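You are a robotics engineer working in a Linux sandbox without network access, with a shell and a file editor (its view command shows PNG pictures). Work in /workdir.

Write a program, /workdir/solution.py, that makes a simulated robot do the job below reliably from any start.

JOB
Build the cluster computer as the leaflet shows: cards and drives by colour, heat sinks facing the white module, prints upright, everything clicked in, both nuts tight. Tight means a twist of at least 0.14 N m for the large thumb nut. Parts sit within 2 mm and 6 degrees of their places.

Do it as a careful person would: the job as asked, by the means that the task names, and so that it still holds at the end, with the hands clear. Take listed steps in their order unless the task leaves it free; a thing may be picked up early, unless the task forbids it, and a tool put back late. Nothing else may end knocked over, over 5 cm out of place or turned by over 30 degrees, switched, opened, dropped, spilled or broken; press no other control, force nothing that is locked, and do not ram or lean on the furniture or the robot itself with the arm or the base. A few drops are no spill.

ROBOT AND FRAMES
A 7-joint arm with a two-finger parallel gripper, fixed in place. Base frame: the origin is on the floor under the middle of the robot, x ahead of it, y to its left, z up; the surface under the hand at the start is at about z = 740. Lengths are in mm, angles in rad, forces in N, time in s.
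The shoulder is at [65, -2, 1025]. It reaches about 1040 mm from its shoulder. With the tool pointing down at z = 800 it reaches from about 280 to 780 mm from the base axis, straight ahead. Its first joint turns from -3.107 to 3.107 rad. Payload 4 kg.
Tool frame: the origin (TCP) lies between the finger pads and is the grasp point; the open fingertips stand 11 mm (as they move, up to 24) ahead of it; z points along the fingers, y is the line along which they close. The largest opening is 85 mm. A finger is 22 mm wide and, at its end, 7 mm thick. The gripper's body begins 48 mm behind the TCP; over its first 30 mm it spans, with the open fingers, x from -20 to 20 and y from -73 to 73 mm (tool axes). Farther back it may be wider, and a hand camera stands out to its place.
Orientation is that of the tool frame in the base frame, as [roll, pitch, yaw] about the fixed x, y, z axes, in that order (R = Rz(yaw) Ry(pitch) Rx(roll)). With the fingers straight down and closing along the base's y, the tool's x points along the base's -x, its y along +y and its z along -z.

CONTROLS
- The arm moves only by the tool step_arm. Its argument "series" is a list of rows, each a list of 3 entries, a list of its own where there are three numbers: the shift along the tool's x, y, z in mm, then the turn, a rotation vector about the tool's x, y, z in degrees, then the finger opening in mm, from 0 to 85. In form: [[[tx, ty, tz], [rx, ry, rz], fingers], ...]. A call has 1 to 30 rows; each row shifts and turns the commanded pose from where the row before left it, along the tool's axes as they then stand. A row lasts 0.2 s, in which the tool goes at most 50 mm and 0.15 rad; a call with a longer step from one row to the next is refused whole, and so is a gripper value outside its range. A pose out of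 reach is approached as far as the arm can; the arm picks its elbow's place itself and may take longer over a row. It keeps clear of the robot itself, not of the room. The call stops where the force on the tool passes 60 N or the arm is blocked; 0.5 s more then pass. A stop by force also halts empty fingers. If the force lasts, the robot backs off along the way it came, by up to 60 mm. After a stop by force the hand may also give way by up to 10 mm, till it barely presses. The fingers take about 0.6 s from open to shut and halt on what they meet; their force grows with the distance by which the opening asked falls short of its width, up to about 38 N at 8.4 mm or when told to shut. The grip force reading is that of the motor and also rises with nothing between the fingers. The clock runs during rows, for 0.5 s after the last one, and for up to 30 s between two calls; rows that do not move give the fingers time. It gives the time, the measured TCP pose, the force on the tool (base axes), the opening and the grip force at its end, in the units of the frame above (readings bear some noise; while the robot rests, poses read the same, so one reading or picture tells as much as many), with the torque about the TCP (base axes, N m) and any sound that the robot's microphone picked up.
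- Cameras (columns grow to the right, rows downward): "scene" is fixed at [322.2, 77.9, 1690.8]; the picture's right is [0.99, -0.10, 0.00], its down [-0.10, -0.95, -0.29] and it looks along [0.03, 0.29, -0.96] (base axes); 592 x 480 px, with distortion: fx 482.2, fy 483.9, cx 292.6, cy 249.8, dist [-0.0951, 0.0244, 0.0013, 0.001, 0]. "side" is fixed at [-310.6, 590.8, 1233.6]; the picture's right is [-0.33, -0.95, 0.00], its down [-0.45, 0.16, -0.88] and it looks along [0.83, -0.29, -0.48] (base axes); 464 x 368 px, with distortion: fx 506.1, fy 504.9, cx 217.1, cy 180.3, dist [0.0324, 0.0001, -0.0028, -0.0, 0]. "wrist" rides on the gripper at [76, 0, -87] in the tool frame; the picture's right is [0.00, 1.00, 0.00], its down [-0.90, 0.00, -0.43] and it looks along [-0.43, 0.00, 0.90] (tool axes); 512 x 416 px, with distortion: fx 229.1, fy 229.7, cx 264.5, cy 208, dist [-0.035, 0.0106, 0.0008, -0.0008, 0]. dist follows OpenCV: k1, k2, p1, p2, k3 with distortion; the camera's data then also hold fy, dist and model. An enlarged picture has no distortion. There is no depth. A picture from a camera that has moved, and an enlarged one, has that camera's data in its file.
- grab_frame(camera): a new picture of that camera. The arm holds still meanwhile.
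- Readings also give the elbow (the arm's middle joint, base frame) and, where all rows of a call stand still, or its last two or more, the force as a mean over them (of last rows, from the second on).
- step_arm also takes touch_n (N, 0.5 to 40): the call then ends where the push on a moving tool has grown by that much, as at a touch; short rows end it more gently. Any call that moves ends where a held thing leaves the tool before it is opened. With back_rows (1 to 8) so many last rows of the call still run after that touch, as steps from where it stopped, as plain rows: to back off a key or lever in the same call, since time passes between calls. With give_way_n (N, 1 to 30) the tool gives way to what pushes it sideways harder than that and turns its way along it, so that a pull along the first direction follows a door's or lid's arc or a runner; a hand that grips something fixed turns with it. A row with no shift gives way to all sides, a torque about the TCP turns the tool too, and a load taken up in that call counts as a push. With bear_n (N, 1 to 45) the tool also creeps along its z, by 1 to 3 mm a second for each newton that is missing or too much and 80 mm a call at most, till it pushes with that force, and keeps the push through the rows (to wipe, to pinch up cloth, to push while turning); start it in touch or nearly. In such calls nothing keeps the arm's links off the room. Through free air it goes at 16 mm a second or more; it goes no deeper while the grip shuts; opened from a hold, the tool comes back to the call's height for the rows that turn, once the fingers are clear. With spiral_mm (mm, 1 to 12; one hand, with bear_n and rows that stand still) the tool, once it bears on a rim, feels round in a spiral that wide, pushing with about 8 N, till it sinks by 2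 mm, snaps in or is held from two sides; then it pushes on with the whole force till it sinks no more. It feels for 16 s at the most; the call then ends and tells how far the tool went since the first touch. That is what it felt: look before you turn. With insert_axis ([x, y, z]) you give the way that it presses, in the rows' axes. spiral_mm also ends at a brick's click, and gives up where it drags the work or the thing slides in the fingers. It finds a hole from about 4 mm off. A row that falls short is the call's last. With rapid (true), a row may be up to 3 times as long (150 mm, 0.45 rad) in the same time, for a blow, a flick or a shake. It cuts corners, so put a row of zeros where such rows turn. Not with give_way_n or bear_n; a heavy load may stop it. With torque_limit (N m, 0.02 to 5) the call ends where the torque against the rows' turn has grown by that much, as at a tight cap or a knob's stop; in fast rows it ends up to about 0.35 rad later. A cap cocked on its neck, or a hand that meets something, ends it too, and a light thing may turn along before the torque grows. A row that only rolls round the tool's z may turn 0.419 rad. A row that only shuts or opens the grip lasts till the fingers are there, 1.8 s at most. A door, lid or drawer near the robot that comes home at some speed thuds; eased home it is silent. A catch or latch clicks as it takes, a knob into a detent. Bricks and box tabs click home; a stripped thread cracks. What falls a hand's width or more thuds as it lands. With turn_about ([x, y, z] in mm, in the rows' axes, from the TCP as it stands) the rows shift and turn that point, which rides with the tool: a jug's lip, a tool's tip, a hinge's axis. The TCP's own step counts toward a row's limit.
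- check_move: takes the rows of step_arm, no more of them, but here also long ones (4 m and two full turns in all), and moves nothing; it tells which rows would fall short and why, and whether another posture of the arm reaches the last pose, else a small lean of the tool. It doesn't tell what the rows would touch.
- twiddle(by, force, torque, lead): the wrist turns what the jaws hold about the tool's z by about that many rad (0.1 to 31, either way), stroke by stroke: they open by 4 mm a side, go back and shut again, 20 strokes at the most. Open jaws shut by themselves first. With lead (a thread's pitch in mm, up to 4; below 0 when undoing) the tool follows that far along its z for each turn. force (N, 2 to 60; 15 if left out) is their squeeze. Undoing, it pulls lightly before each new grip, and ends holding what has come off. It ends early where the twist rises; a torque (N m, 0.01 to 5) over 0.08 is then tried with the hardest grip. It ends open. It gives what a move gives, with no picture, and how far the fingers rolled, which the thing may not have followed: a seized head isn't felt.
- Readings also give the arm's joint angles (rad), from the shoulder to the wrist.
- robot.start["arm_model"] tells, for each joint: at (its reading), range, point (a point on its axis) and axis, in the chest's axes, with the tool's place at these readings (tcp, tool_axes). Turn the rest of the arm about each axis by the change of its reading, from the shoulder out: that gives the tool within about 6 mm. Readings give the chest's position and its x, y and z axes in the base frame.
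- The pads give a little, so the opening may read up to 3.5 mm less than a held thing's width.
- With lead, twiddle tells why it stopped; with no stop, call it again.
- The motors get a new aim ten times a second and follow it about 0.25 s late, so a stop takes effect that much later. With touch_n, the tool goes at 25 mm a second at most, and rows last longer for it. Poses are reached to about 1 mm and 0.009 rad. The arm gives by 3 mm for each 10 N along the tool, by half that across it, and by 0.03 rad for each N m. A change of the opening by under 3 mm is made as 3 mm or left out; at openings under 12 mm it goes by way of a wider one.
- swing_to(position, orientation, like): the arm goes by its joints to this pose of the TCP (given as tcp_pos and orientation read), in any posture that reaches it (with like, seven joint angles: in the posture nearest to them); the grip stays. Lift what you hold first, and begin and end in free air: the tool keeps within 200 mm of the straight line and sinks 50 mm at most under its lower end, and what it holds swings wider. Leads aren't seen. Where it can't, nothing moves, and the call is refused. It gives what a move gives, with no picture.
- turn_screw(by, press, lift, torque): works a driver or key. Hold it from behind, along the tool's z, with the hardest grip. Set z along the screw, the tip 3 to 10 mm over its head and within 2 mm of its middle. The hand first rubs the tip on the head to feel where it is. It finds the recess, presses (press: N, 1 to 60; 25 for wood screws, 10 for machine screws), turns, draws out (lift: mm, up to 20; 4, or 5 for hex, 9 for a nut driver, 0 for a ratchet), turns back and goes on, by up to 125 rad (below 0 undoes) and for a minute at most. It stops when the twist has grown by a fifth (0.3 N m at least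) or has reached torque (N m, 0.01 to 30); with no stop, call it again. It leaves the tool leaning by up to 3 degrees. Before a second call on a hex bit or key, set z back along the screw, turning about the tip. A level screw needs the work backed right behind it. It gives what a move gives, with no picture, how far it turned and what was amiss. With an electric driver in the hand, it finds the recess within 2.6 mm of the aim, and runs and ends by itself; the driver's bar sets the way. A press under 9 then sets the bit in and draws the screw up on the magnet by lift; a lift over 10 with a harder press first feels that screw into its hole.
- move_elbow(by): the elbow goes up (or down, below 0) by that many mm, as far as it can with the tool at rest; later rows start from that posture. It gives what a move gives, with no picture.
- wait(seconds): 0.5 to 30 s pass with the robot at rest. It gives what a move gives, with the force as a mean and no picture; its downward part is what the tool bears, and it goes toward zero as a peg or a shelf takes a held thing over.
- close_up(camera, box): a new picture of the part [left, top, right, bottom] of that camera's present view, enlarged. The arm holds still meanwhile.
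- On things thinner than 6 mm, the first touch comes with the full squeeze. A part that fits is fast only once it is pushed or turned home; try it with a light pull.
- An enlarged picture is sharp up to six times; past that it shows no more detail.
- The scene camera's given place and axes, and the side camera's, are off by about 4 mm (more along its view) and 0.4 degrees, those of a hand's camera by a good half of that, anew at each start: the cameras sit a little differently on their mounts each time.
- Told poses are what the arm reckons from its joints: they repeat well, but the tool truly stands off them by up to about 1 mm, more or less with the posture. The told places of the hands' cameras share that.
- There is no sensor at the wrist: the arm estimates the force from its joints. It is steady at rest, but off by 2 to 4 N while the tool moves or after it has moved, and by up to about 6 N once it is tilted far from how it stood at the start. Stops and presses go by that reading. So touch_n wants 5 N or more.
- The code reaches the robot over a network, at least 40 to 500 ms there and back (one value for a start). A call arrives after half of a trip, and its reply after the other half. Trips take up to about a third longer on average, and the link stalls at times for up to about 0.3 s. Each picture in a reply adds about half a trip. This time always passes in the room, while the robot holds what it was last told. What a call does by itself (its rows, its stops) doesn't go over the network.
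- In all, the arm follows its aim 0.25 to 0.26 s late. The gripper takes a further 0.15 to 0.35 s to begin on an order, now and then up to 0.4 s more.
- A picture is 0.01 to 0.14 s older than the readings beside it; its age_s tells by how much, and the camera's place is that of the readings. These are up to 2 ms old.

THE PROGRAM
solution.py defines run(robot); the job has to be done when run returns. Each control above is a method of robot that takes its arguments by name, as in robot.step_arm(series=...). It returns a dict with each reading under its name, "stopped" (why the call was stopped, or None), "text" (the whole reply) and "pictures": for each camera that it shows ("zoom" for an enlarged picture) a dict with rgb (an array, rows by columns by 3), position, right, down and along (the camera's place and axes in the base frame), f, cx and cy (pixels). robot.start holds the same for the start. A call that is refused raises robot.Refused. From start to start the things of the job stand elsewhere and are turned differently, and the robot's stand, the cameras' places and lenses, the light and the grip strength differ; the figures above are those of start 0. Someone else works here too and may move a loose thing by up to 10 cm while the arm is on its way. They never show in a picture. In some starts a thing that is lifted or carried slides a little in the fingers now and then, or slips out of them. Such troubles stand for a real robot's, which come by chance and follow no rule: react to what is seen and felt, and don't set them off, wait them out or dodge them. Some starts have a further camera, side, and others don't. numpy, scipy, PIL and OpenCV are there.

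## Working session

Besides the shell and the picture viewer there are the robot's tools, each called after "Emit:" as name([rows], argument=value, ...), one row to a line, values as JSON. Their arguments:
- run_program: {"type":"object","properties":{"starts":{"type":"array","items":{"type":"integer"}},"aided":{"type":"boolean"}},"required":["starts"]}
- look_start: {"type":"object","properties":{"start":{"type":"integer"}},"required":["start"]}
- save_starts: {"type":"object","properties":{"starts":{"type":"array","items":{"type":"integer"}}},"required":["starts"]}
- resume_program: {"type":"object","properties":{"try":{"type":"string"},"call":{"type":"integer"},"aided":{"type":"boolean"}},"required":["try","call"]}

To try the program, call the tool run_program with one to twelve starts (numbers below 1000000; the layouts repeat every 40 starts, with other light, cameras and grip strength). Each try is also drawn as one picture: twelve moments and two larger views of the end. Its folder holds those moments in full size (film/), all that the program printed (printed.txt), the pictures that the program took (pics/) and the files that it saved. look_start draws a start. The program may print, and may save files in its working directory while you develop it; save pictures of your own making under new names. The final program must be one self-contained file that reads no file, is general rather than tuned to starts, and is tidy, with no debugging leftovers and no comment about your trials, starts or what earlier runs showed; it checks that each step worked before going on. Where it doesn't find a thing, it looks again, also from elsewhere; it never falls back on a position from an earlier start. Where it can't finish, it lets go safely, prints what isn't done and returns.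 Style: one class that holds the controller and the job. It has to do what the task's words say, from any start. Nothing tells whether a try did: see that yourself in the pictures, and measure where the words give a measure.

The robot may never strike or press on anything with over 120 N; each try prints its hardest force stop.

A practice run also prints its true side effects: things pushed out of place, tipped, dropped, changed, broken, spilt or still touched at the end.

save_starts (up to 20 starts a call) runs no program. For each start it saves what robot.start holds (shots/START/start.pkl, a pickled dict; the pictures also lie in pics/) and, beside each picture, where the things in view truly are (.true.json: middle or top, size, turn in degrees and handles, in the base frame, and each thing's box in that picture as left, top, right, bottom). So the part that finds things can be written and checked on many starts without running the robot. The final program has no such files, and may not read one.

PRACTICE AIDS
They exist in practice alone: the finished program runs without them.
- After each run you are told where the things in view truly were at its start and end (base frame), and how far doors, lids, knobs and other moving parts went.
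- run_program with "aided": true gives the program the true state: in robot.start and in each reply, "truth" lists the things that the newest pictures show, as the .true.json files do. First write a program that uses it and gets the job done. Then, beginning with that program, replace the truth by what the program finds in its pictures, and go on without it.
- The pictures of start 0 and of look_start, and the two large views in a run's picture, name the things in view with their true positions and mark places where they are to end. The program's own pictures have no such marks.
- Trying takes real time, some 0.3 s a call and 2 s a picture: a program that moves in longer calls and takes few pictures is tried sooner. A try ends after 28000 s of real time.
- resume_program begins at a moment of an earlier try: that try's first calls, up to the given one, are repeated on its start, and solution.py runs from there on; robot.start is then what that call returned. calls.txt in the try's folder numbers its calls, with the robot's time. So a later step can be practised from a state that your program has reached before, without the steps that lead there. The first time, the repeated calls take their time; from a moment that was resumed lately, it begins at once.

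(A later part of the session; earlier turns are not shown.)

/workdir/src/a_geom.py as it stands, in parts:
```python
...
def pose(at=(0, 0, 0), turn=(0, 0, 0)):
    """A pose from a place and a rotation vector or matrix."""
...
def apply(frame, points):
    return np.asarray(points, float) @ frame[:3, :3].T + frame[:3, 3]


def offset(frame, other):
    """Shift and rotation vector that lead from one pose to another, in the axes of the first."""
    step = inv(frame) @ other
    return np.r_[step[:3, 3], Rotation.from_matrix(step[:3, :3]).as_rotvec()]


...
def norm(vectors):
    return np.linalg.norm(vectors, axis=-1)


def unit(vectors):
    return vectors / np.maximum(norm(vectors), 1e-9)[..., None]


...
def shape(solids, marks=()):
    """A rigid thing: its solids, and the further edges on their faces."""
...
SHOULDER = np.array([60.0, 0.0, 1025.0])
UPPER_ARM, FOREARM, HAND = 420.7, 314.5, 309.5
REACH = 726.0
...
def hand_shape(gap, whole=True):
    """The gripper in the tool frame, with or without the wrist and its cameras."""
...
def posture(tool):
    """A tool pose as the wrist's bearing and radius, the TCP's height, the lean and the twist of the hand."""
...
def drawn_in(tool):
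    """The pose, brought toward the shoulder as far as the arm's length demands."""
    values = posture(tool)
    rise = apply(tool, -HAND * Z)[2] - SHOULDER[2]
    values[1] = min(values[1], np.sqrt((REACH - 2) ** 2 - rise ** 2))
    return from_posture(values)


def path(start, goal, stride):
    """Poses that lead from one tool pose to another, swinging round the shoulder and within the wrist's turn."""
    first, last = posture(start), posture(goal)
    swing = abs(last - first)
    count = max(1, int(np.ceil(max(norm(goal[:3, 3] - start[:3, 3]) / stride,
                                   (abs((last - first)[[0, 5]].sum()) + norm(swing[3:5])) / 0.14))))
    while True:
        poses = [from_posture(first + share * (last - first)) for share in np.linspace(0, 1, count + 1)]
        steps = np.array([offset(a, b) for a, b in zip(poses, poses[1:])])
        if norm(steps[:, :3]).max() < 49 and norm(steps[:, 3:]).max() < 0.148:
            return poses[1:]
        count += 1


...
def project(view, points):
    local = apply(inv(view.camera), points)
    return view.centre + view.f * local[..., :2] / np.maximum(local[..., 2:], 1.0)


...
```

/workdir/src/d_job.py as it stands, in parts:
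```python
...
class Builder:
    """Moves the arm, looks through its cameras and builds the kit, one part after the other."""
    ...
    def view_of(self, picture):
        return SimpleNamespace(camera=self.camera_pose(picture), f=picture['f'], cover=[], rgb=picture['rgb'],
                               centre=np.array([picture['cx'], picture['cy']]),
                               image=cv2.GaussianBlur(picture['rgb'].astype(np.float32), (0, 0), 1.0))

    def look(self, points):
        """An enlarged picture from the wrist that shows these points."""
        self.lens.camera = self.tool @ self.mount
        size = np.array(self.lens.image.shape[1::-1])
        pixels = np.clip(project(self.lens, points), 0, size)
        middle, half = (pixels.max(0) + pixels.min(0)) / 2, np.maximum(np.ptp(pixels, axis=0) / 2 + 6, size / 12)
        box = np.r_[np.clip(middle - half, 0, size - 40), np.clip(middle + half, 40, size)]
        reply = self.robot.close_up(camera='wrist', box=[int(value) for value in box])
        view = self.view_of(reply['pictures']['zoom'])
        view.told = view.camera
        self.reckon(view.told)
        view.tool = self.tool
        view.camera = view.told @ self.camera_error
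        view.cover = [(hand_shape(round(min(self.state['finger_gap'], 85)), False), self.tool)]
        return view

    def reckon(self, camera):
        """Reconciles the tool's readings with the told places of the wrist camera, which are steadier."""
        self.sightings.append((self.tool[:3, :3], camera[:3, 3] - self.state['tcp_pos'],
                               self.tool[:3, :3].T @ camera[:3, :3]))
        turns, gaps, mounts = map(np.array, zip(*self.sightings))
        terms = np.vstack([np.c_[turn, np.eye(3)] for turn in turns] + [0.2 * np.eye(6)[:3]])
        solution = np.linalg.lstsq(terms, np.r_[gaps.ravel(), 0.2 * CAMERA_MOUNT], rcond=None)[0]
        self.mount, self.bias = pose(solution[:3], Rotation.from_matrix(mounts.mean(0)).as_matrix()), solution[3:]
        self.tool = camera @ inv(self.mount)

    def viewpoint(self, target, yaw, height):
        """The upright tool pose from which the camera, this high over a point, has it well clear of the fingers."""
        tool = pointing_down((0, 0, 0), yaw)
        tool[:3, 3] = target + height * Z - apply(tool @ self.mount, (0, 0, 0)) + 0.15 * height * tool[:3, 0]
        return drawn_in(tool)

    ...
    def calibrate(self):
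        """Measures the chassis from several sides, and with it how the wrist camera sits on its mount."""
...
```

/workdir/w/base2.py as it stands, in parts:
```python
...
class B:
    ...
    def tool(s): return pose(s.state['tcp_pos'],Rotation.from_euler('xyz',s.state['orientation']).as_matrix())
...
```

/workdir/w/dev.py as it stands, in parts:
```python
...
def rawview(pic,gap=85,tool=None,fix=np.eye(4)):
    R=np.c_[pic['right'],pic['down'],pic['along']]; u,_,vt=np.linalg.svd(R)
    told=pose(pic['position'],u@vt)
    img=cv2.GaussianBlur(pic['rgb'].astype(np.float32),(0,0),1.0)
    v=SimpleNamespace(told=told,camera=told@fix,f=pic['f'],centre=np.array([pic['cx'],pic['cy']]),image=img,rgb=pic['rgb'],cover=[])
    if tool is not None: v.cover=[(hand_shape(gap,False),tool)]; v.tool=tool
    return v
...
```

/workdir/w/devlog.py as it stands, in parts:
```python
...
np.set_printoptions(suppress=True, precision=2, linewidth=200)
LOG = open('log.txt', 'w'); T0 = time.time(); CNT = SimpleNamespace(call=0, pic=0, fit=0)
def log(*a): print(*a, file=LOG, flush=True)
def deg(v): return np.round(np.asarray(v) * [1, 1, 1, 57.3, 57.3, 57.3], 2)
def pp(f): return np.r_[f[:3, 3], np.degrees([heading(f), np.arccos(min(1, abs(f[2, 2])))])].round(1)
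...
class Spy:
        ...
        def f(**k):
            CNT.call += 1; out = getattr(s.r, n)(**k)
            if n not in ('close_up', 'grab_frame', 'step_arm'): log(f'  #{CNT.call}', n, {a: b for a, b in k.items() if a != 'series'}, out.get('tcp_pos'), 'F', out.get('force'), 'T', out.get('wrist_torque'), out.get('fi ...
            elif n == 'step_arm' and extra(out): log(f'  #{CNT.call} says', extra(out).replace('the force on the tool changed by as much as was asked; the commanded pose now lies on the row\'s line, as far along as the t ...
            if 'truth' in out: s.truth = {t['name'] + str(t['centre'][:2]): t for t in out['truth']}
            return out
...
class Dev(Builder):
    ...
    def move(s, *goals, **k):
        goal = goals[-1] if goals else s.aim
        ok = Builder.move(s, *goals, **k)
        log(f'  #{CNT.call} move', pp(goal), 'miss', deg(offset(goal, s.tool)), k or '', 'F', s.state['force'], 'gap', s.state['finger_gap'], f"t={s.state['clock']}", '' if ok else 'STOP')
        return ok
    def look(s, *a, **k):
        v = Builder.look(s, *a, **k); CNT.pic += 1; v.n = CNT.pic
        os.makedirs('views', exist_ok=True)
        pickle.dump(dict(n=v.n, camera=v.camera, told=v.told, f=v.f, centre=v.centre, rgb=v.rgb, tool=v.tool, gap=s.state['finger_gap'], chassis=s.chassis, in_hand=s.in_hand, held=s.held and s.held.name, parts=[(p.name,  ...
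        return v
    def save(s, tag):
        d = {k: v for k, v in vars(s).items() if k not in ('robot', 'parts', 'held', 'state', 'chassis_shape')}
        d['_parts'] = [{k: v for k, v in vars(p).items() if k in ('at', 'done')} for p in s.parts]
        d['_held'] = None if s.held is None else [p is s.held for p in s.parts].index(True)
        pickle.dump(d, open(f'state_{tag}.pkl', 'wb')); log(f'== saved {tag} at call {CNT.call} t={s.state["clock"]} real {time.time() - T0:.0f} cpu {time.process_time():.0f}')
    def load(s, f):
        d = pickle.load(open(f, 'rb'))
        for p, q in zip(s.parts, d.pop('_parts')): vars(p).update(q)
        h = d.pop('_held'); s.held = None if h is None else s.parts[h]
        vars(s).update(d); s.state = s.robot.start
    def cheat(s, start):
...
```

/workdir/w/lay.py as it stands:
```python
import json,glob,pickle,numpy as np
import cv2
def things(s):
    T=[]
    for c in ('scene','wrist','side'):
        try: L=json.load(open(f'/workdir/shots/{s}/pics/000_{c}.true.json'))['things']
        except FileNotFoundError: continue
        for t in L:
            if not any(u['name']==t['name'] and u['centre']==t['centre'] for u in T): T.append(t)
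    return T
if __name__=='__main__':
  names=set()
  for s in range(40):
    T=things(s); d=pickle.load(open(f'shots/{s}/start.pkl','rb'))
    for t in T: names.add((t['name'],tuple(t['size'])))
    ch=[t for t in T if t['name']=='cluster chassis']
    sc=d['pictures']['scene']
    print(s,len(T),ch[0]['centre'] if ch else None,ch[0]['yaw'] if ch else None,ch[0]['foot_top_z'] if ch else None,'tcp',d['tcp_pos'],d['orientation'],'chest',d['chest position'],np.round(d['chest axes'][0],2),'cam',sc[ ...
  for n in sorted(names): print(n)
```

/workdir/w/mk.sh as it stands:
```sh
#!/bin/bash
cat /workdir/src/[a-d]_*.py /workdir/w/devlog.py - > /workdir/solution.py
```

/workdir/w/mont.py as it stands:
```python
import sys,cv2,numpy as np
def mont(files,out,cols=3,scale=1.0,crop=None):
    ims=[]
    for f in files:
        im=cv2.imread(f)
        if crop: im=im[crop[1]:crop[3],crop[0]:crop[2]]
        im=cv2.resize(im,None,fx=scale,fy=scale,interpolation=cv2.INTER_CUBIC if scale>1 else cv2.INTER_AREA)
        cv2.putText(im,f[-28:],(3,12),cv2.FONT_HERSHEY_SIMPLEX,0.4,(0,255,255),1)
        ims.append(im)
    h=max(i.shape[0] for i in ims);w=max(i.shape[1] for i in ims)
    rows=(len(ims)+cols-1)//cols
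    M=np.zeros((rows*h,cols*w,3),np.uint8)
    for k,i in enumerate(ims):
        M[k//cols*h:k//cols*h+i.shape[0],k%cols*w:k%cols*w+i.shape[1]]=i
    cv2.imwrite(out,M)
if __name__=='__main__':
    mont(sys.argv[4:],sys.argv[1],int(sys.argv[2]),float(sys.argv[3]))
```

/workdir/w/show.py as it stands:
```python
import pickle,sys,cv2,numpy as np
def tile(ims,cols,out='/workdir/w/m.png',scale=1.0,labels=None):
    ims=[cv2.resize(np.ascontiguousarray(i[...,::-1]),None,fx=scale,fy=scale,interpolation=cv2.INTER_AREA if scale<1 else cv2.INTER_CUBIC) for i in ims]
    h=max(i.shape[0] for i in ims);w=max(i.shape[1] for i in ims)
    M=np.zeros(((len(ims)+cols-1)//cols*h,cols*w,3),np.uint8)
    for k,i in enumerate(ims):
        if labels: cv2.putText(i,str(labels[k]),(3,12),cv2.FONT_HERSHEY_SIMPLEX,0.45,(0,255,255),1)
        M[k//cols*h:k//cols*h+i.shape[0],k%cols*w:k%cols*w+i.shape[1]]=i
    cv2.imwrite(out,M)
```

```bash
cd /workdir; cat > w/t4.py <<'E'
exec(open('/workdir/w/dev.py').read())
from lay import things
for s in range(40):
    d=pickle.load(open(f'shots/{s}/start.pkl','rb')); v=rawview(d['pictures']['scene']); T=things(s)
    P=np.array([t['centre'] for t in T]); u=project(v,P); sz=np.array(v.rgb.shape[1::-1])
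    r=P-v.camera[:3,3]; ang=np.degrees(np.arccos(-r[:,2]/norm(r)))
    print(s,len(T),v.camera[:3,3].round(),sz,'px/mm',(v.f/norm(r)).mean().round(2),'ang',ang.min().round(),ang.max().round(),'margin',np.minimum(u,sz-u).min().round(),'tcp',np.round(d['tcp_pos']), 'side' in d['pictures'])
E
python3 w/t4.py; python3 w/mont.py w/m.png 4 0.7 shots/{2,14,36,28,5,15,9,21,30,33,11,7}/pics/000_scene.png
```

```text
0 16 [ 322.   78. 1691.] [592 480] px/mm 0.48 ang 9.0 31.0 margin 125.0 tcp [ 188.  420. 1025.] True
1 16 [ 253.  146. 1722.] [592 480] px/mm 0.44 ang 6.0 25.0 margin 148.0 tcp [ 522.  152. 1089.] True
2 16 [ -98.  322. 2074.] [592 480] px/mm 0.44 ang 10.0 26.0 margin 147.0 tcp [  31.  376. 1112.] True
3 16 [ 266.  371. 1723.] [592 480] px/mm 0.51 ang 4.0 21.0 margin 114.0 tcp [ 248.  387. 1034.] True
4 16 [ 154.  347. 1744.] [592 480] px/mm 0.56 ang 3.0 26.0 margin 92.0 tcp [ 100.  363. 1118.] True
5 16 [ 317.  -89. 2022.] [592 480] px/mm 0.45 ang 12.0 30.0 margin 111.0 tcp [ 235.  395. 1062.] True
6 16 [ 274.  252. 1758.] [592 480] px/mm 0.43 ang 1.0 24.0 margin 125.0 tcp [-125.  442. 1027.] True
7 16 [ 104.  428. 1719.] [592 480] px/mm 0.5 ang 4.0 31.0 margin 115.0 tcp [ 396.  234. 1118.] True
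8 16 [ 111.  314. 1705.] [592 480] px/mm 0.47 ang 6.0 28.0 margin 135.0 tcp [ 527.   41. 1030.] True
9 16 [  -4.  589. 1696.] [592 480] px/mm 0.49 ang 7.0 33.0 margin 110.0 tcp [  71.  436. 1013.] True
10 16 [ 213.  225. 1748.] [592 480] px/mm 0.53 ang 4.0 22.0 margin 115.0 tcp [  19.  376. 1100.] True
11 16 [ 119.  148. 1686.] [592 480] px/mm 0.48 ang 11.0 31.0 margin 119.0 tcp [ -94.  451. 1036.] True
12 16 [ 180.  366. 1774.] [592 480] px/mm 0.57 ang 3.0 21.0 margin 108.0 tcp [ -54.  456. 1043.] True
13 16 [ 324.  327. 1738.] [592 480] px/mm 0.49 ang 4.0 22.0 margin 149.0 tcp [ 130.  353. 1089.] True
14 16 [ 132.  345. 1747.] [592 480] px/mm 0.53 ang 7.0 30.0 margin 90.0 tcp [ 146.  410. 1032.] True
15 16 [ 570.  168. 2128.] [592 480] px/mm 0.44 ang 1.0 13.0 margin 141.0 tcp [ 446.  113. 1116.] True
16 16 [ 177.  282. 1734.] [592 480] px/mm 0.51 ang 3.0 22.0 margin 142.0 tcp [ 501.  144. 1033.] True
17 16 [ 551.  546. 1699.] [592 480] px/mm 0.49 ang 5.0 25.0 margin 105.0 tcp [ 263.  377. 1014.] True
18 16 [  22.  532. 1721.] [592 480] px/mm 0.52 ang 7.0 29.0 margin 118.0 tcp [ 317.  325. 1037.] True
19 16 [  77.  365. 1715.] [592 480] px/mm 0.44 ang 5.0 27.0 margin 156.0 tcp [ 421.  185. 1114.] True
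20 16 [ 298.  315. 1751.] [592 480] px/mm 0.46 ang 2.0 23.0 margin 117.0 tcp [ 289.  357. 1090.] True
21 16 [ 618.   21. 1743.] [592 480] px/mm 0.48 ang 2.0 24.0 margin 120.0 tcp [ 460.  290. 1058.] True
22 16 [ 198.   63. 1731.] [592 480] px/mm 0.52 ang 11.0 30.0 margin 92.0 tcp [ 394.  238. 1122.] True
23 16 [ 287.  633. 1734.] [592 480] px/mm 0.48 ang 4.0 23.0 margin 92.0 tcp [ 327.  324. 1090.] True
24 16 [  75.  386. 1695.] [592 480] px/mm 0.45 ang 7.0 27.0 margin 150.0 tcp [ 433.  154. 1106.] True
25 16 [  95.  463. 1714.] [592 480] px/mm 0.51 ang 7.0 28.0 margin 106.0 tcp [  42.  430. 1032.] True
26 16 [ 196.  264. 1743.] [592 480] px/mm 0.46 ang 4.0 22.0 margin 124.0 tcp [ -20.  376. 1123.] True
27 16 [ 154.  332. 1752.] [592 480] px/mm 0.59 ang 4.0 22.0 margin 124.0 tcp [ -27.  463. 1021.] True
28 16 [ 408.  505. 1736.] [592 480] px/mm 0.44 ang 6.0 23.0 margin 68.0 tcp [ 228.  365. 1064.] True
29 16 [ 198.  202. 1721.] [592 480] px/mm 0.44 ang 8.0 30.0 margin 138.0 tcp [ 467.   70. 1096.] True
30 16 [ 471.  -13. 1761.] [592 480] px/mm 0.57 ang 4.0 19.0 margin 67.0 tcp [ 451.  304. 1072.] True
31 16 [  50.  486. 1686.] [592 480] px/mm 0.49 ang 7.0 31.0 margin 112.0 tcp [ 336.  282. 1040.] True
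32 16 [ 178.  469. 1735.] [592 480] px/mm 0.5 ang 4.0 25.0 margin 112.0 tcp [ 464.  274. 1013.] True
33 16 [ 301.  182. 1733.] [592 480] px/mm 0.47 ang 5.0 27.0 margin 134.0 tcp [ 421.  185. 1051.] True
34 16 [  24.  444. 1744.] [592 480] px/mm 0.44 ang 7.0 26.0 margin 127.0 tcp [ 451.  304. 1041.] True
35 16 [ 355.  403. 1764.] [592 480] px/mm 0.55 ang 5.0 19.0 margin 60.0 tcp [ 430.  160. 1104.] True
36 16 [ 252.  -71. 1743.] [592 480] px/mm 0.48 ang 4.0 31.0 margin 94.0 tcp [ 321.  329. 1065.] True
37 16 [  41.  336. 1689.] [592 480] px/mm 0.47 ang 10.0 31.0 margin 112.0 tcp [ 402.  148. 1088.] True
38 16 [ 345.  150. 1722.] [592 480] px/mm 0.49 ang 5.0 28.0 margin 106.0 tcp [ -53.  372. 1066.] True
39 16 [ 129.  399. 1731.] [592 480] px/mm 0.52 ang 9.0 26.0 margin 133.0 tcp [ 332.  287. 1108.] True
```

View /workdir/w/m.png

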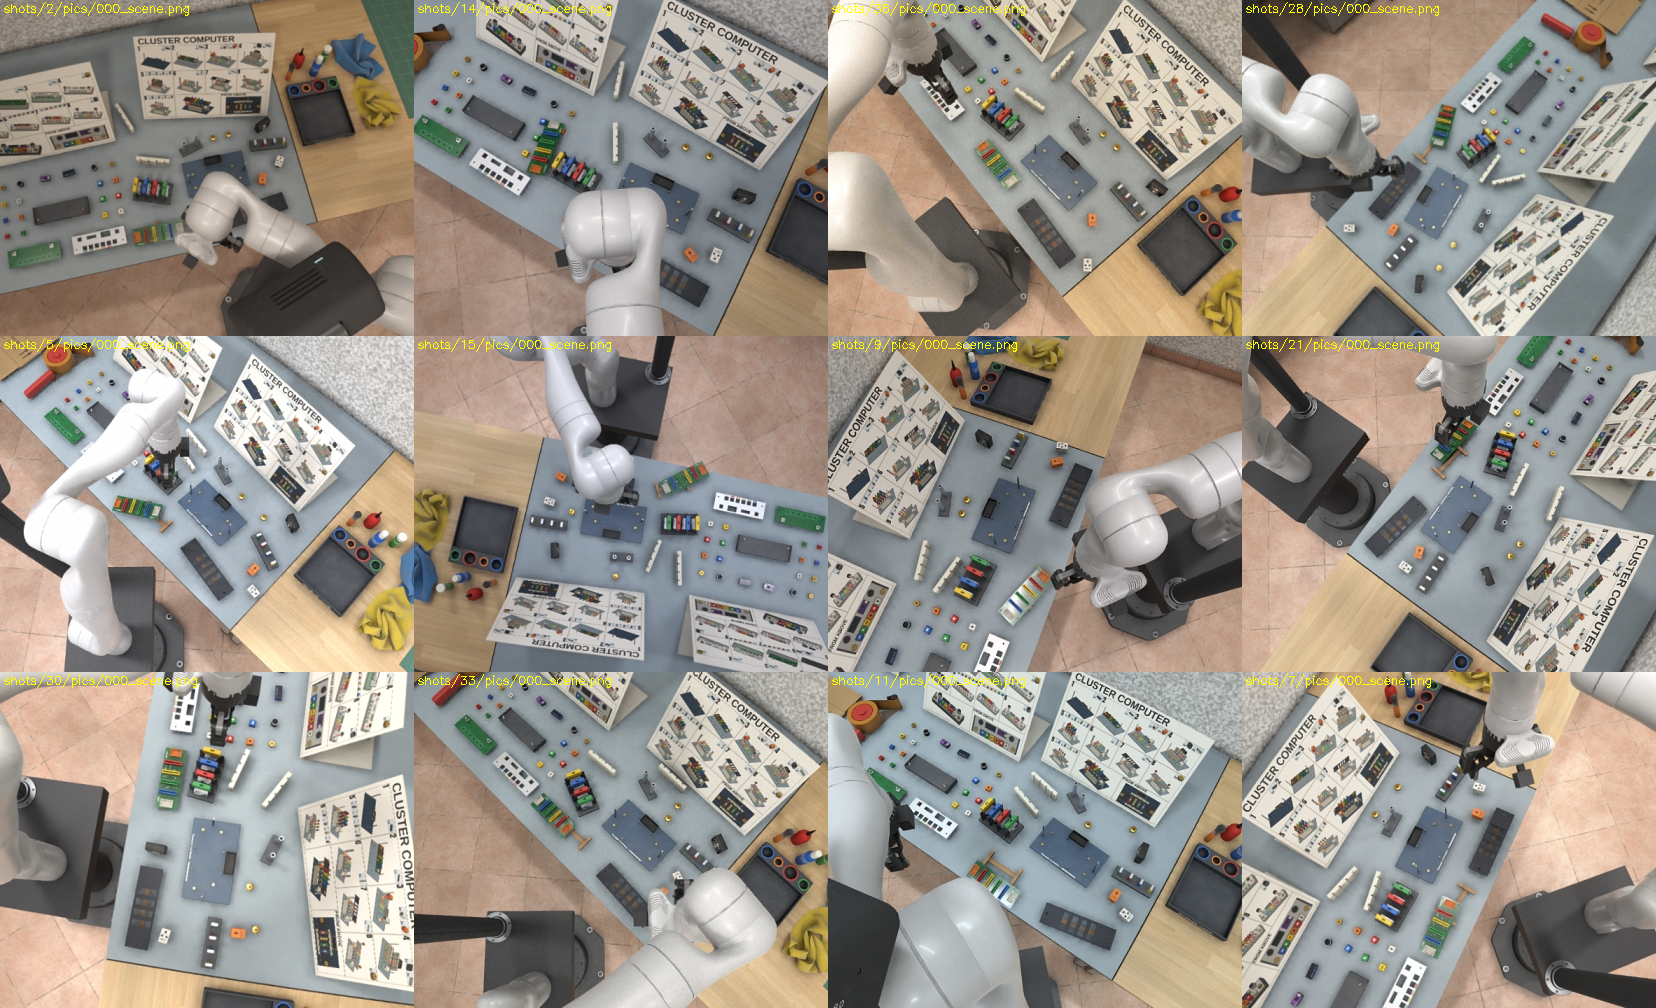

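```bash
cd /workdir; cat > w/t4.py <<'E'
exec(open('/workdir/w/dev.py').read())
from lay import things
import json
# plane fit of the leaflets by feature matching between scene and side pictures
for s in (2,5,14,15,11,36,28,33):
    d=pickle.load(open(f'shots/{s}/start.pkl','rb')); P=d['pictures']['scene']; v=rawview(P)
    j=json.load(open(f'shots/{s}/pics/000_scene.json')); K=np.array([[j['f'],0,j['cx']],[0,j.get('fy',j['f']),j['cy']],[0,0,1]])
    im=cv2.undistort(P['rgb'],K,np.array(j['dist'])); f=im.astype(float)
    m=((f[...,0]>f[...,2]*1.02)&(f[...,0]<f[...,2]*1.3)&(f[...,0]<f[...,1]*1.1)&(f.mean(2)>120)).astype(np.uint8)
    m=cv2.morphologyEx(m,cv2.MORPH_CLOSE,np.ones((3,3)))
    for c in cv2.findContours(m,cv2.RETR_EXTERNAL,cv2.CHAIN_APPROX_NONE)[0]:
        if cv2.contourArea(c)<9000: continue
        q=cv2.approxPolyDP(cv2.convexHull(c),6,True)[:,0].astype(float)
        if len(q)!=4 or (q<2).any() or (q>[589,477]).any(): continue
        R=np.c_[(q-v.centre)/v.f,np.ones(4)]@v.camera[:3,:3].T
        k=np.linalg.svd(np.c_[R[0],-R[1],R[2],-R[3]])[2][-1]; Q=R*k[:,None]; Q*=np.sign(-Q[0,2]); low=np.sort(Q[:,2])[:2].mean(); Q=Q*(740-v.camera[2,3])/low+v.camera[:3,3]
        n=unit(np.cross(Q[1]-Q[0],Q[2]-Q[1])); print(s,'sides',norm(Q-np.roll(Q,1,0)).round(),'z',Q[:,2].round(),'slope',np.degrees(np.arccos(abs(n[2]))).round())
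for s in range(40):
    T=things(s); print(s,[t['yaw'] for t in T if 'card' in t['name'] and 'guide' not in t['name']],[t['yaw'] for t in T if 'drive' in t['name']],end=' | ')
E
python3 w/t4.py;  python3 w/mont.py w/m.png 3 1.1 shots/{2,14,36,33,15,0}/pics/000_side.png
```

```text
2 sides [422. 297. 422. 297.] z [ 983.  728.  752. 1008.] slope 59.0
0 [-42.0, -42.0, -42.0] [-42.0, -42.0, -42.0] | 1 [-49.0, -49.0, -49.0] [-56.0, -56.0, -56.0] | 2 [-65.0, -65.0, -65.0] [-52.0, -52.0, -52.0] | 3 [-43.0, -43.0, -43.0] [-61.0, -61.0, -61.0] | 4 [-44.0, -44.0, -44.0] [-53.0, -53.0, -53.0] | 5 [-46.0, -46.0, -46.0] [-66.0, -66.0, -66.0] | 6 [-38.0, -38.0, -38.0] [-38.0, -38.0, -38.0] | 7 [-47.0, -47.0, -47.0] [-53.0, -53.0, -53.0] | 8 [-40.0, -40.0, -40.0] [-45.0, -45.0, -45.0] | 9 [-49.0, -49.0, -49.0] [-48.0, -48.0, -48.0] | 10 [-42.0, -42.0, -42.0] [-45.0, -45.0, -45.0] | 11 [-50.0, -50.0, -50.0] [-43.0, -43.0, -43.0] | 12 [-37.0, -37.0, -37.0] [-36.0, -36.0, -36.0] | 13 [-49.0, -49.0, -49.0] [-43.0, -43.0, -43.0] | 14 [-44.0, -44.0, -44.0] [-46.0, -46.0, -46.0] | 15 [-79.0, -79.0, -79.0] [-87.0, -87.0, -87.0] | 16 [-63.0, -63.0, -63.0] [-30.0, -30.0, -30.0] | 17 [-58.0, -58.0, -58.0] [-47.0, -47.0, -47.0] | 18 [-54.0, -54.0, -54.0] [-29.0, -29.0, -29.0] | 19 [-56.0, -56.0, -56.0] [-46.0, -46.0, -46.0] | 20 [-46.0, -46.0, -46.0] [-37.0, -37.0, -37.0] | 21 [-72.0, -72.0, -72.0] [-87.0, -87.0, -87.0] | 22 [-109.0, -109.0, -109.0] [-94.0, -94.0, -94.0] | 23 [-36.0, -36.0, -36.0] [-61.0, -61.0, -61.0] | 24 [-50.0, -50.0, -50.0] [-60.0, -60.0, -60.0] | 25 [-52.0, -52.0, -52.0] [-45.0, -45.0, -45.0] | 26 [-45.0, -45.0, -45.0] [-35.0, -35.0, -35.0] | 27 [-31.0, -31.0, -31.0] [-45.0, -45.0, -45.0] | 28 [-57.0, -57.0, -57.0] [-46.0, -46.0, -46.0] | 29 [-88.0, -88.0, -88.0] [-87.0, -87.0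, -87.0] | 30 [-98.0, -98.0, -98.0] [-90.0, -90.0, -90.0] | 31 [-44.0, -44.0, -44.0] [-58.0, -58.0, -58.0] | 32 [-45.0, -45.0, -45.0] [-34.0, -34.0, -34.0] | 33 [-67.0, -67.0, -67.0] [-45.0, -45.0, -45.0] | 34 [-46.0, -46.0, -46.0] [-46.0, -46.0, -46.0] | 35 [-47.0, -47.0, -47.0] [-20.0, -20.0, -20.0] | 36 [-81.0, -81.0, -81.0] [-90.0, -90.0, -90.0] | 37 [-41.0, -41.0, -41.0] [-58.0, -58.0, -58.0] | 38 [-46.0, -46.0, -46.0] [-45.0, -45.0, -45.0] | 39 [-48.0, -48.0, -48.0] [-47.0, -47.0, -47.0] | 
```

View /workdir/w/m.png

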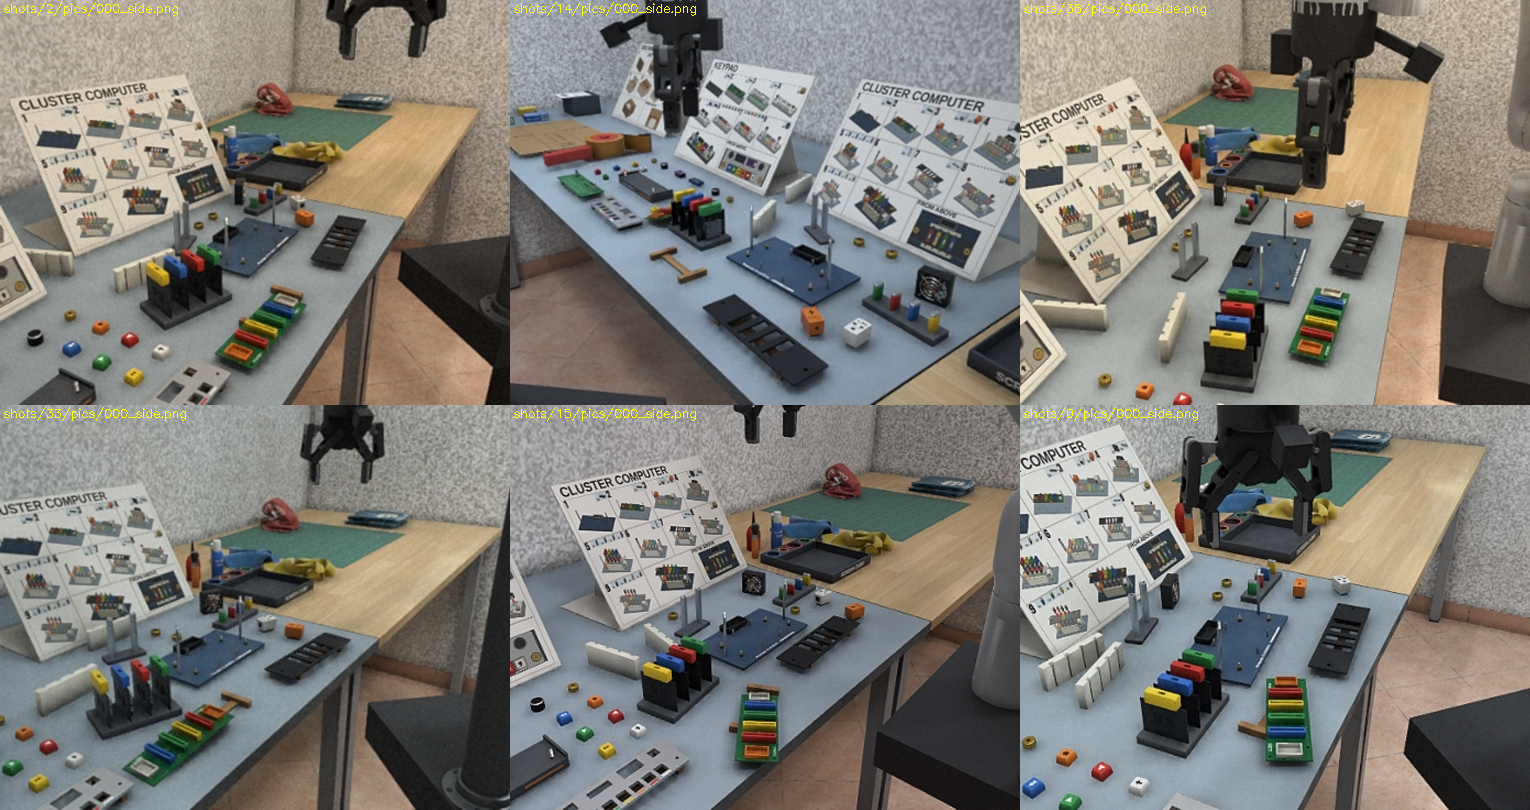

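```bash
cd /workdir; python3 - <<'E'
s=open('/workdir/src/a_geom.py').read()
s=s.replace('''def path(start''','''def leaned(tool, about, spare=2.0):
    """The pose, tipped outward about a point as far as the arm's length demands."""
    axis = unit(np.cross(about - SHOULDER, Z))
    for angle in np.radians(np.arange(0, 50)):
        tipped = pose(about, angle * axis) @ pose(-about) @ tool
        if norm(apply(tipped, -HAND * Z) - SHOULDER) < REACH - spare:
            break
    return tipped


def path(start''')
open('/workdir/src/a_geom.py','w').write(s)
s=open('/workdir/src/d_job.py').read()
a=s.index("    def look(self, points):"); b=s.index("    def reckon(")
s=s[:a]+'''    def look(self, points):
        """An enlarged picture from the wrist that shows these points."""
        self.lens.camera = self.tool @ self.mount
        size = np.array(self.lens.image.shape[1::-1])
        pixels = np.clip(project(self.lens, points), 0, size)
        middle, half = (pixels.max(0) + pixels.min(0)) / 2, np.maximum(np.ptp(pixels, axis=0) / 2 + 6, size / 12)
        return self.enlarge(np.r_[np.clip(middle - half, 0, size - 40), np.clip(middle + half, 40, size)])

    def look_round(self):
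        """Two enlarged pictures that show all that the wrist camera sees past the fingers."""
        size = np.tile(self.lens.image.shape[1::-1], 2)
        return [self.enlarge(size * box) for box in ((0, 0, 0.57, 0.57), (0.43, 0, 1, 0.57))]

    def enlarge(self, box):
        reply = self.robot.close_up(camera='wrist', box=[int(value) for value in box])
        view = self.view_of(reply['pictures']['zoom'])
        view.told = view.camera
        self.reckon(view.told)
        view.tool = self.tool
        view.camera = view.told @ self.camera_error
        view.cover = [(hand_shape(round(min(self.state['finger_gap'], 85)), False), self.tool)]
        return view

'''+s[b:]
s=s.replace('''+ 0.15 * height * tool[:3, 0]
        return drawn_in(tool)''','''+ 0.15 * height * tool[:3, 0]
        return leaned(tool, target)''')
open('/workdir/src/d_job.py','w').write(s)
s=open('/workdir/w/devlog.py').read()
s=s.replace("def look(s, *a, **k):\n        v = Builder.look(s, *a, **k)","def enlarge(s, *a, **k):\n        v = Builder.enlarge(s, *a, **k)")
s=s.replace("LOG = open(","START = int(os.getcwd().split('start')[-1]) if 'start' in os.getcwd() else 0\nLOG = open(")
open('/workdir/w/devlog.py','w').write(s)
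E
w/mk.sh <<'E'
def run(robot):
    b=Dev(robot); b.cheat(START)
    pic=robot.close_up(camera='scene',box=[0,0,592,480])['pictures']['zoom']; pickle.dump(pic,open('scene0.pkl','wb'))
    b.look_round()
    c=apply(b.chassis,(0,10,0)); out=unit((c-SHOULDER)*(1,1,0)); side=np.cross(Z,out); yaw=np.arctan2(out[1],out[0])
    b.calibrate(); log('chassis',pp(b.chassis),'err',deg(offset(np.eye(4),b.camera_error)),b.mount[:3,3],b.bias)
    for a,t in ((-80,160),(170,160),(170,-160),(-80,-160)):
        b.move(b.viewpoint(c+a*out+t*side,yaw,400)); b.look_round(); log(posture(b.tool))
    b.save('survey')
E
```

```text
(no output)
```

Emit:
run_program(starts=[0,2,5,9,14,15])

```text
start 0: the program ran to its end; ended at 28 s after 24 calls; force stops 0; side effects: none; picture: runs/011_start0/film.png
truly, at the start (base frame, mm): cluster chassis middle [410.0, 380.0, 789.0], turned -37.0 degrees; cream card guide middle [370.0, 590.0, 760.0], turned -34.0 degrees; cream card guide middle [417.0, 625.0, 760.0], turned -53.0 degrees; cooling fan middle [581.0, 449.0, 765.0], turned 153.0 degrees; silver pillar middle [480.0, 526.0, 785.0], turned -31.0 degrees; silver pillar middle [517.0, 504.0, 785.0], turned -31.0 degrees; black top plate middle [361.0, 217.0, 754.0], turned -39.0 degrees; green backplane middle [208.0, 372.0, 758.0], turned 160.0 degrees; orange power module middle [532.0, 217.0, 754.0], turned 60.0 degrees; white network module middle [518.0, 138.0, 754.0], turned 94.0 degrees; red compute card middle [268.0, 486.0, 782.0], turned -42.0 degrees; red flash drive middle [569.0, 284.0, 763.0], turned -42.0 degrees; yellow compute card middle [223.0, 527.0, 782.0], turned -42.0 degrees; yellow flash drive middle [617.0, 242.0, 763.0], turned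 -42.0 degrees; green compute card middle [290.0, 466.0, 782.0], turned -42.0 degrees; green flash drive middle [545.0, 306.0, 763.0], turned -42.0 degrees
truly, at the end (base frame, mm): cluster chassis middle [410.0, 380.0, 789.0], turned -37.0 degrees; cream card guide middle [370.0, 590.0, 760.0], turned -34.0 degrees; cream card guide middle [417.0, 625.0, 760.0], turned -53.0 degrees; cooling fan middle [581.0, 449.0, 765.0], turned 153.0 degrees; silver pillar middle [480.0, 526.0, 785.0], turned -31.0 degrees; silver pillar middle [517.0, 504.0, 785.0], turned -31.0 degrees; black top plate middle [361.0, 217.0, 754.0], turned -39.0 degrees; green backplane middle [208.0, 372.0, 758.0], turned 160.0 degrees; orange power module middle [532.0, 217.0, 754.0], turned 60.0 degrees; white network module middle [518.0, 138.0, 754.0], turned 94.0 degrees; red compute card middle [268.0, 486.0, 782.0], turned -42.0 degrees; red flash drive middle [569.0, 284.0, 763.0], turned -42.0 degrees; yellow compute card middle [223.0, 527.0, 782.0], turned -42.0 degrees; yellow flash drive middle [617.0, 242.0, 763.0], turned -42.0 degrees; green compute card middle [290.0, 466.0, 782.0], turned -42.0 degrees; green flash drive middle [545.0, 306.0, 763.0], turned -42.0 degrees

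start 2: the program ran to its end; ended at 28 s after 24 calls; force stops 0; side effects: none; picture: runs/011_start2/film.png
truly, at the start (base frame, mm): cluster chassis middle [249.0, 486.0, 789.0], turned -45.0 degrees; cream card guide middle [174.0, 679.0, 760.0], turned -64.0 degrees; cream card guide middle [247.0, 845.0, 760.0], turned -115.0 degrees; cooling fan middle [471.0, 441.0, 765.0], turned -21.0 degrees; silver pillar middle [261.0, 614.0, 785.0], turned -30.0 degrees; silver pillar middle [300.0, 592.0, 785.0], turned -30.0 degrees; black top plate middle [213.0, 315.0, 754.0], turned -39.0 degrees; green backplane middle [-11.0, 536.0, 758.0], turned -46.0 degrees; orange power module middle [312.0, 348.0, 754.0], turned 113.0 degrees; white network module middle [391.0, 331.0, 754.0], turned -80.0 degrees; red compute card middle [97.0, 613.0, 782.0], turned -65.0 degrees; red flash drive middle [420.0, 404.0, 763.0], turned -52.0 degrees; yellow compute card middle [71.0, 667.0, 782.0], turned -65.0 degrees; yellow flash drive middle [460.0, 354.0, 763.0], turned -52.0 degrees; green compute card middle [109.0, 586.0, 782.0], turned -65.0 degrees; green flash drive middle [400.0, 429.0, 763.0], turned -52.0 degrees
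truly, at the end (base frame, mm): cluster chassis middle [249.0, 486.0, 789.0], turned -45.0 degrees; cream card guide middle [174.0, 679.0, 760.0], turned -64.0 degrees; cream card guide middle [247.0, 845.0, 760.0], turned -115.0 degrees; cooling fan middle [471.0, 441.0, 765.0], turned -21.0 degrees; silver pillar middle [261.0, 614.0, 785.0], turned -30.0 degrees; silver pillar middle [300.0, 592.0, 785.0], turned -30.0 degrees; black top plate middle [213.0, 315.0, 754.0], turned -39.0 degrees; green backplane middle [-11.0, 536.0, 758.0], turned -46.0 degrees; orange power module middle [312.0, 348.0, 754.0], turned 113.0 degrees; white network module middle [391.0, 331.0, 754.0], turned -80.0 degrees; red compute card middle [97.0, 613.0, 782.0], turned -65.0 degrees; red flash drive middle [420.0, 404.0, 763.0], turned -52.0 degrees; yellow compute card middle [71.0, 667.0, 782.0], turned -65.0 degrees; yellow flash drive middle [460.0, 354.0, 763.0], turned -52.0 degrees; green compute card middle [109.0, 586.0, 782.0], turned -65.0 degrees; green flash drive middle [400.0, 429.0, 763.0], turned -52.0 degrees

start 5: the program ran to its end; ended at 29 s after 24 calls; force stops 0; side effects: none; picture: runs/011_start5/film.png
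truly, at the start (base frame, mm): cluster chassis middle [347.0, 393.0, 789.0], turned -49.0 degrees; cream card guide middle [261.0, 579.0, 760.0], turned -60.0 degrees; cream card guide middle [297.0, 637.0, 760.0], turned -55.0 degrees; cooling fan middle [600.0, 344.0, 765.0], turned 109.0 degrees; silver pillar middle [375.0, 548.0, 785.0], turned -63.0 degrees; silver pillar middle [395.0, 509.0, 785.0], turned -63.0 degrees; black top plate middle [327.0, 205.0, 754.0], turned -55.0 degrees; green backplane middle [105.0, 409.0, 757.0], turned -16.0 degrees; orange power module middle [469.0, 198.0, 754.0], turned -48.0 degrees; white network module middle [466.0, 133.0, 754.0], turned -141.0 degrees; red compute card middle [195.0, 511.0, 782.0], turned -46.0 degrees; red flash drive middle [503.0, 275.0, 763.0], turned -66.0 degrees; yellow compute card middle [153.0, 554.0, 782.0], turned -46.0 degrees; yellow flash drive middle [529.0, 216.0, 763.0], turned -66.0 degrees; green compute card middle [216.0, 489.0, 782.0], turned -46.0 degrees; green flash drive middle [490.0, 304.0, 763.0], turned -66.0 degrees
truly, at the end (base frame, mm): cluster chassis middle [347.0, 393.0, 789.0], turned -49.0 degrees; cream card guide middle [261.0, 579.0, 760.0], turned -60.0 degrees; cream card guide middle [297.0, 637.0, 760.0], turned -55.0 degrees; cooling fan middle [600.0, 344.0, 765.0], turned 109.0 degrees; silver pillar middle [375.0, 548.0, 785.0], turned -63.0 degrees; silver pillar middle [395.0, 509.0, 785.0], turned -63.0 degrees; black top plate middle [327.0, 205.0, 754.0], turned -55.0 degrees; green backplane middle [105.0, 409.0, 757.0], turned -16.0 degrees; orange power module middle [469.0, 198.0, 754.0], turned -48.0 degrees; white network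 module middle [466.0, 133.0, 754.0], turned -141.0 degrees; red compute card middle [195.0, 511.0, 782.0], turned -46.0 degrees; red flash drive middle [503.0, 275.0, 763.0], turned -66.0 degrees; yellow compute card middle [153.0, 554.0, 782.0], turned -46.0 degrees; yellow flash drive middle [529.0, 216.0, 763.0], turned -66.0 degrees; green compute card middle [216.0, 489.0, 782.0], turned -46.0 degrees; green flash drive middle [490.0, 304.0, 763.0], turned -66.0 degrees

start 9: the program ran to its end; ended at 32 s after 24 calls; force stops 0; side effects: none; picture: runs/011_start9/film.png
truly, at the start (base frame, mm): cluster chassis middle [345.0, 520.0, 789.0], turned -44.0 degrees; cream card guide middle [237.0, 725.0, 760.0], turned -56.0 degrees; cream card guide middle [301.0, 777.0, 760.0], turned -31.0 degrees; cooling fan middle [593.0, 488.0, 765.0], turned -147.0 degrees; silver pillar middle [425.0, 678.0, 785.0], turned -26.0 degrees; silver pillar middle [465.0, 659.0, 785.0], turned -26.0 degrees; black top plate middle [321.0, 317.0, 754.0], turned -48.0 degrees; green backplane middle [107.0, 552.0, 758.0], turned 113.0 degrees; orange power module middle [432.0, 313.0, 754.0], turned -9.0 degrees; white network module middle [474.0, 276.0, 754.0], turned 149.0 degrees; red compute card middle [209.0, 651.0, 782.0], turned -49.0 degrees; red flash drive middle [516.0, 424.0, 763.0], turned -48.0 degrees; yellow compute card middle [169.0, 696.0, 782.0], turned -49.0 degrees; yellow flash drive middle [559.0, 376.0, 763.0], turned -48.0 degrees; green compute card middle [229.0, 628.0, 782.0], turned -49.0 degrees; green flash drive middle [495.0, 448.0, 763.0], turned -48.0 degrees
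truly, at the end (base frame, mm): cluster chassis middle [345.0, 520.0, 789.0], turned -44.0 degrees; cream card guide middle [237.0, 725.0, 760.0], turned -56.0 degrees; cream card guide middle [301.0, 777.0, 760.0], turned -31.0 degrees; cooling fan middle [593.0, 488.0, 765.0], turned -147.0 degrees; silver pillar middle [425.0, 678.0, 785.0], turned -26.0 degrees; silver pillar middle [465.0, 659.0, 785.0], turned -26.0 degrees; black top plate middle [321.0, 317.0, 754.0], turned -48.0 degrees; green backplane middle [107.0, 552.0, 758.0], turned 113.0 degrees; orange power module middle [432.0, 313.0, 754.0], turned -9.0 degrees; white network module middle [474.0, 276.0, 754.0], turned 149.0 degrees; red compute card middle [209.0, 651.0, 782.0], turned -49.0 degrees; red flash drive middle [516.0, 424.0, 763.0], turned -48.0 degrees; yellow compute card middle [169.0, 696.0, 782.0], turned -49.0 degrees; yellow flash drive middle [559.0, 376.0, 763.0], turned -48.0 degrees; green compute card middle [229.0, 628.0, 782.0], turned -49.0 degrees; green flash drive middle [495.0, 448.0, 763.0], turned -48.0 degrees

start 14: the program ran to its end; ended at 38 s after 24 calls; force stops 0; side effects: none; picture: runs/011_start14/film.png
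truly, at the start (base frame, mm): cluster chassis middle [289.0, 536.0, 789.0], turned -41.0 degrees; cream card guide middle [286.0, 885.0, 760.0], turned -116.0 degrees; cream card guide middle [225.0, 704.0, 760.0], turned 75.0 degrees; cooling fan middle [510.0, 473.0, 765.0], turned 145.0 degrees; silver pillar middle [324.0, 697.0, 785.0], turned -64.0 degrees; silver pillar middle [344.0, 658.0, 785.0], turned -64.0 degrees; black top plate middle [260.0, 334.0, 754.0], turned -46.0 degrees; green backplane middle [39.0, 750.0, 756.0], turned 57.0 degrees; orange power module middle [328.0, 369.0, 754.0], turned 22.0 degrees; white network module middle [389.0, 351.0, 754.0], turned 140.0 degrees; red compute card middle [112.0, 639.0, 782.0], turned -44.0 degrees; red flash drive middle [446.0, 423.0, 763.0], turned -46.0 degrees; yellow compute card middle [69.0, 681.0, 782.0], turned -44.0 degrees; yellow flash drive middle [491.0, 378.0, 763.0], turned -46.0 degrees; green compute card middle [134.0, 618.0, 782.0], turned -44.0 degrees; green flash drive middle [424.0, 446.0, 763.0], turned -46.0 degrees
truly, at the end (base frame, mm): cluster chassis middle [289.0, 536.0, 789.0], turned -41.0 degrees; cream card guide middle [286.0, 885.0, 760.0], turned -116.0 degrees; cream card guide middle [225.0, 704.0, 760.0], turned 75.0 degrees; cooling fan middle [510.0, 473.0, 765.0], turned 145.0 degrees; silver pillar middle [324.0, 697.0, 785.0], turned -64.0 degrees; silver pillar middle [344.0, 658.0, 785.0], turned -64.0 degrees; black top plate middle [260.0, 334.0, 754.0], turned -46.0 degrees; green backplane middle [39.0, 750.0, 756.0], turned 57.0 degrees; orange power module middle [328.0, 369.0, 754.0], turned 22.0 degrees; white network module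 middle [389.0, 351.0, 754.0], turned 140.0 degrees; red compute card middle [112.0, 639.0, 782.0], turned -44.0 degrees; red flash drive middle [446.0, 423.0, 763.0], turned -46.0 degrees; yellow compute card middle [69.0, 681.0, 782.0], turned -44.0 degrees; yellow flash drive middle [491.0, 378.0, 763.0], turned -46.0 degrees; green compute card middle [134.0, 618.0, 782.0], turned -44.0 degrees; green flash drive middle [424.0, 446.0, 763.0], turned -46.0 degrees

start 15: the program ran to its end; ended at 29 s after 24 calls; force stops 0; side effects: none; picture: runs/011_start15/film.png
truly, at the start (base frame, mm): cluster chassis middle [473.0, 128.0, 789.0], turned -87.0 degrees; cream card guide middle [558.0, 277.0, 760.0], turned -11.0 degrees; cream card guide middle [579.0, 366.0, 760.0], turned 12.0 degrees; cooling fan middle [610.0, -36.0, 765.0], turned -165.0 degrees; silver pillar middle [582.0, 200.0, 785.0], turned -82.0 degrees; silver pillar middle [588.0, 156.0, 785.0], turned -82.0 degrees; black top plate middle [359.0, 68.0, 754.0], turned -87.0 degrees; green backplane middle [291.0, 327.0, 758.0], turned -51.0 degrees; orange power module middle [370.0, -72.0, 754.0], turned -17.0 degrees; white network module middle [458.0, -89.0, 754.0], turned 172.0 degrees; red compute card middle [443.0, 327.0, 782.0], turned -79.0 degrees; red flash drive middle [525.0, -64.0, 763.0], turned -87.0 degrees; yellow compute card middle [432.0, 386.0, 782.0], turned -79.0 degrees; yellow flash drive middle [529.0, -128.0, 763.0], turned -87.0 degrees; green compute card middle [449.0, 298.0, 782.0], turned -79.0 degrees; green flash drive middle [524.0, -32.0, 763.0], turned -87.0 degrees
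truly, at the end (base frame, mm): cluster chassis middle [473.0, 128.0, 789.0], turned -87.0 degrees; cream card guide middle [558.0, 277.0, 760.0], turned -11.0 degrees; cream card guide middle [579.0, 366.0, 760.0], turned 12.0 degrees; cooling fan middle [610.0, -36.0, 765.0], turned -165.0 degrees; silver pillar middle [582.0, 200.0, 785.0], turned -82.0 degrees; silver pillar middle [588.0, 156.0, 785.0], turned -82.0 degrees; black top plate middle [359.0, 68.0, 754.0], turned -87.0 degrees; green backplane middle [291.0, 327.0, 758.0], turned -51.0 degrees; orange power module middle [370.0, -72.0, 754.0], turned -17.0 degrees; white network module middle [458.0, -89.0, 754.0], turned 172.0 degrees; red compute card middle [443.0, 327.0, 782.0], turned -79.0 degrees; red flash drive middle [525.0, -64.0, 763.0], turned -87.0 degrees; yellow compute card middle [432.0, 386.0, 782.0], turned -79.0 degrees; yellow flash drive middle [529.0, -128.0, 763.0], turned -87.0 degrees; green compute card middle [449.0, 298.0, 782.0], turned -79.0 degrees; green flash drive middle [524.0, -32.0, 763.0], turned -87.0 degrees
```

```bash
cd /workdir; for d in $(ls -d runs/* | tail -6); do echo $d $(stat -c %y $d/scene0.pkl $d/log.txt | cut -c12-19); grep -E '^chassis|saved|STOP|says' $d/log.txt; done; grep '^\[' $(ls -d runs/* | tail -1)/log.txt
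```

```text
runs/011_start0 21:44:36 21:45:06
chassis [404.2 373.1 740.1 -37.1   0. ] err [-1.34 -0.39  2.41 -0.08 -0.19  0.11] [ 75.79   0.05 -87.  ] [0.21 0.89 1.1 ]
== saved survey at call 23 t=27.3 real 32 cpu 1
runs/011_start14 21:45:00 21:45:35
chassis [282.5 527.9 739.9 -40.9   0. ] err [-1.35 -2.16 -3.29  0.07 -0.09  0.05] [ 75.71  -0.04 -86.99] [0.38 0.72 1.1 ]
== saved survey at call 23 t=36.4 real 37 cpu 1
runs/011_start15 21:44:58 21:45:29
chassis [463.9 127.  740.  -87.4   0. ] err [-0.13 -0.49  1.35  0.01 -0.    0.2 ] [ 75.75  -0.12 -86.95] [ 0.55 -0.5   1.08]
== saved survey at call 23 t=28.4 real 32 cpu 1
runs/011_start2 21:44:36 21:45:09
chassis [241.7 479.1 740.  -44.8   0. ] err [-1.5   1.58 -1.29 -0.12  0.11 -0.14] [ 75.67  -0.02 -86.96] [-0.28 -0.69  0.95]
== saved survey at call 23 t=27.6 real 35 cpu 1
runs/011_start5 21:44:36 21:45:09
chassis [339.8 386.3 740.  -48.4   0. ] err [-0.85  0.3   0.73  0.03  0.03  0.1 ] [ 75.8   -0.14 -86.98] [ 0.36 -0.56  0.93]
== saved survey at call 23 t=28.8 real 34 cpu 1
runs/011_start9 21:44:35 21:45:07
chassis [337.4 511.7 739.9 -43.8   0. ] err [ 1.37  1.32 -1.66 -0.13  0.06  0.01] [ 75.73  -0.05 -87.  ] [-0.37 -0.41  0.68]
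== saved survey at call 23 t=31.4 real 34 cpu 1
[   1.38  522.56 1054.26   -0.      0.     -0.32]
[   1.28  646.26 1044.68    0.     -0.19   -0.21]
[   0.86  645.52 1044.67   -0.     -0.19    0.21]
[   0.76  520.04 1053.89   -0.     -0.      0.31]
```

```bash
cd /workdir; cat >> w/dev.py <<'E'
def loadviews(d,ns=None):
    out=[]
    for f in sorted(glob.glob(f'/workdir/runs/{d}/views/*.pkl')):
        if ns is not None and int(f[-7:-4]) not in ns: continue
        v=SimpleNamespace(**pickle.load(open(f,'rb'))); v.image=cv2.GaussianBlur(v.rgb.astype(np.float32),(0,0),1.0); v.cover=[(hand_shape(round(min(v.gap,85)),False),v.tool)]
        out.append(v)
    return out
E
cat > w/t4.py <<'E'
exec(open('/workdir/w/dev.py').read())
ims=[]
for s in (14,5): ims+=[v.rgb for v in loadviews(f'011_start{s}',range(7,15))]
tile(ims,4,scale=0.75)
E
python3 w/t4.py
```

```text
(no output)
```

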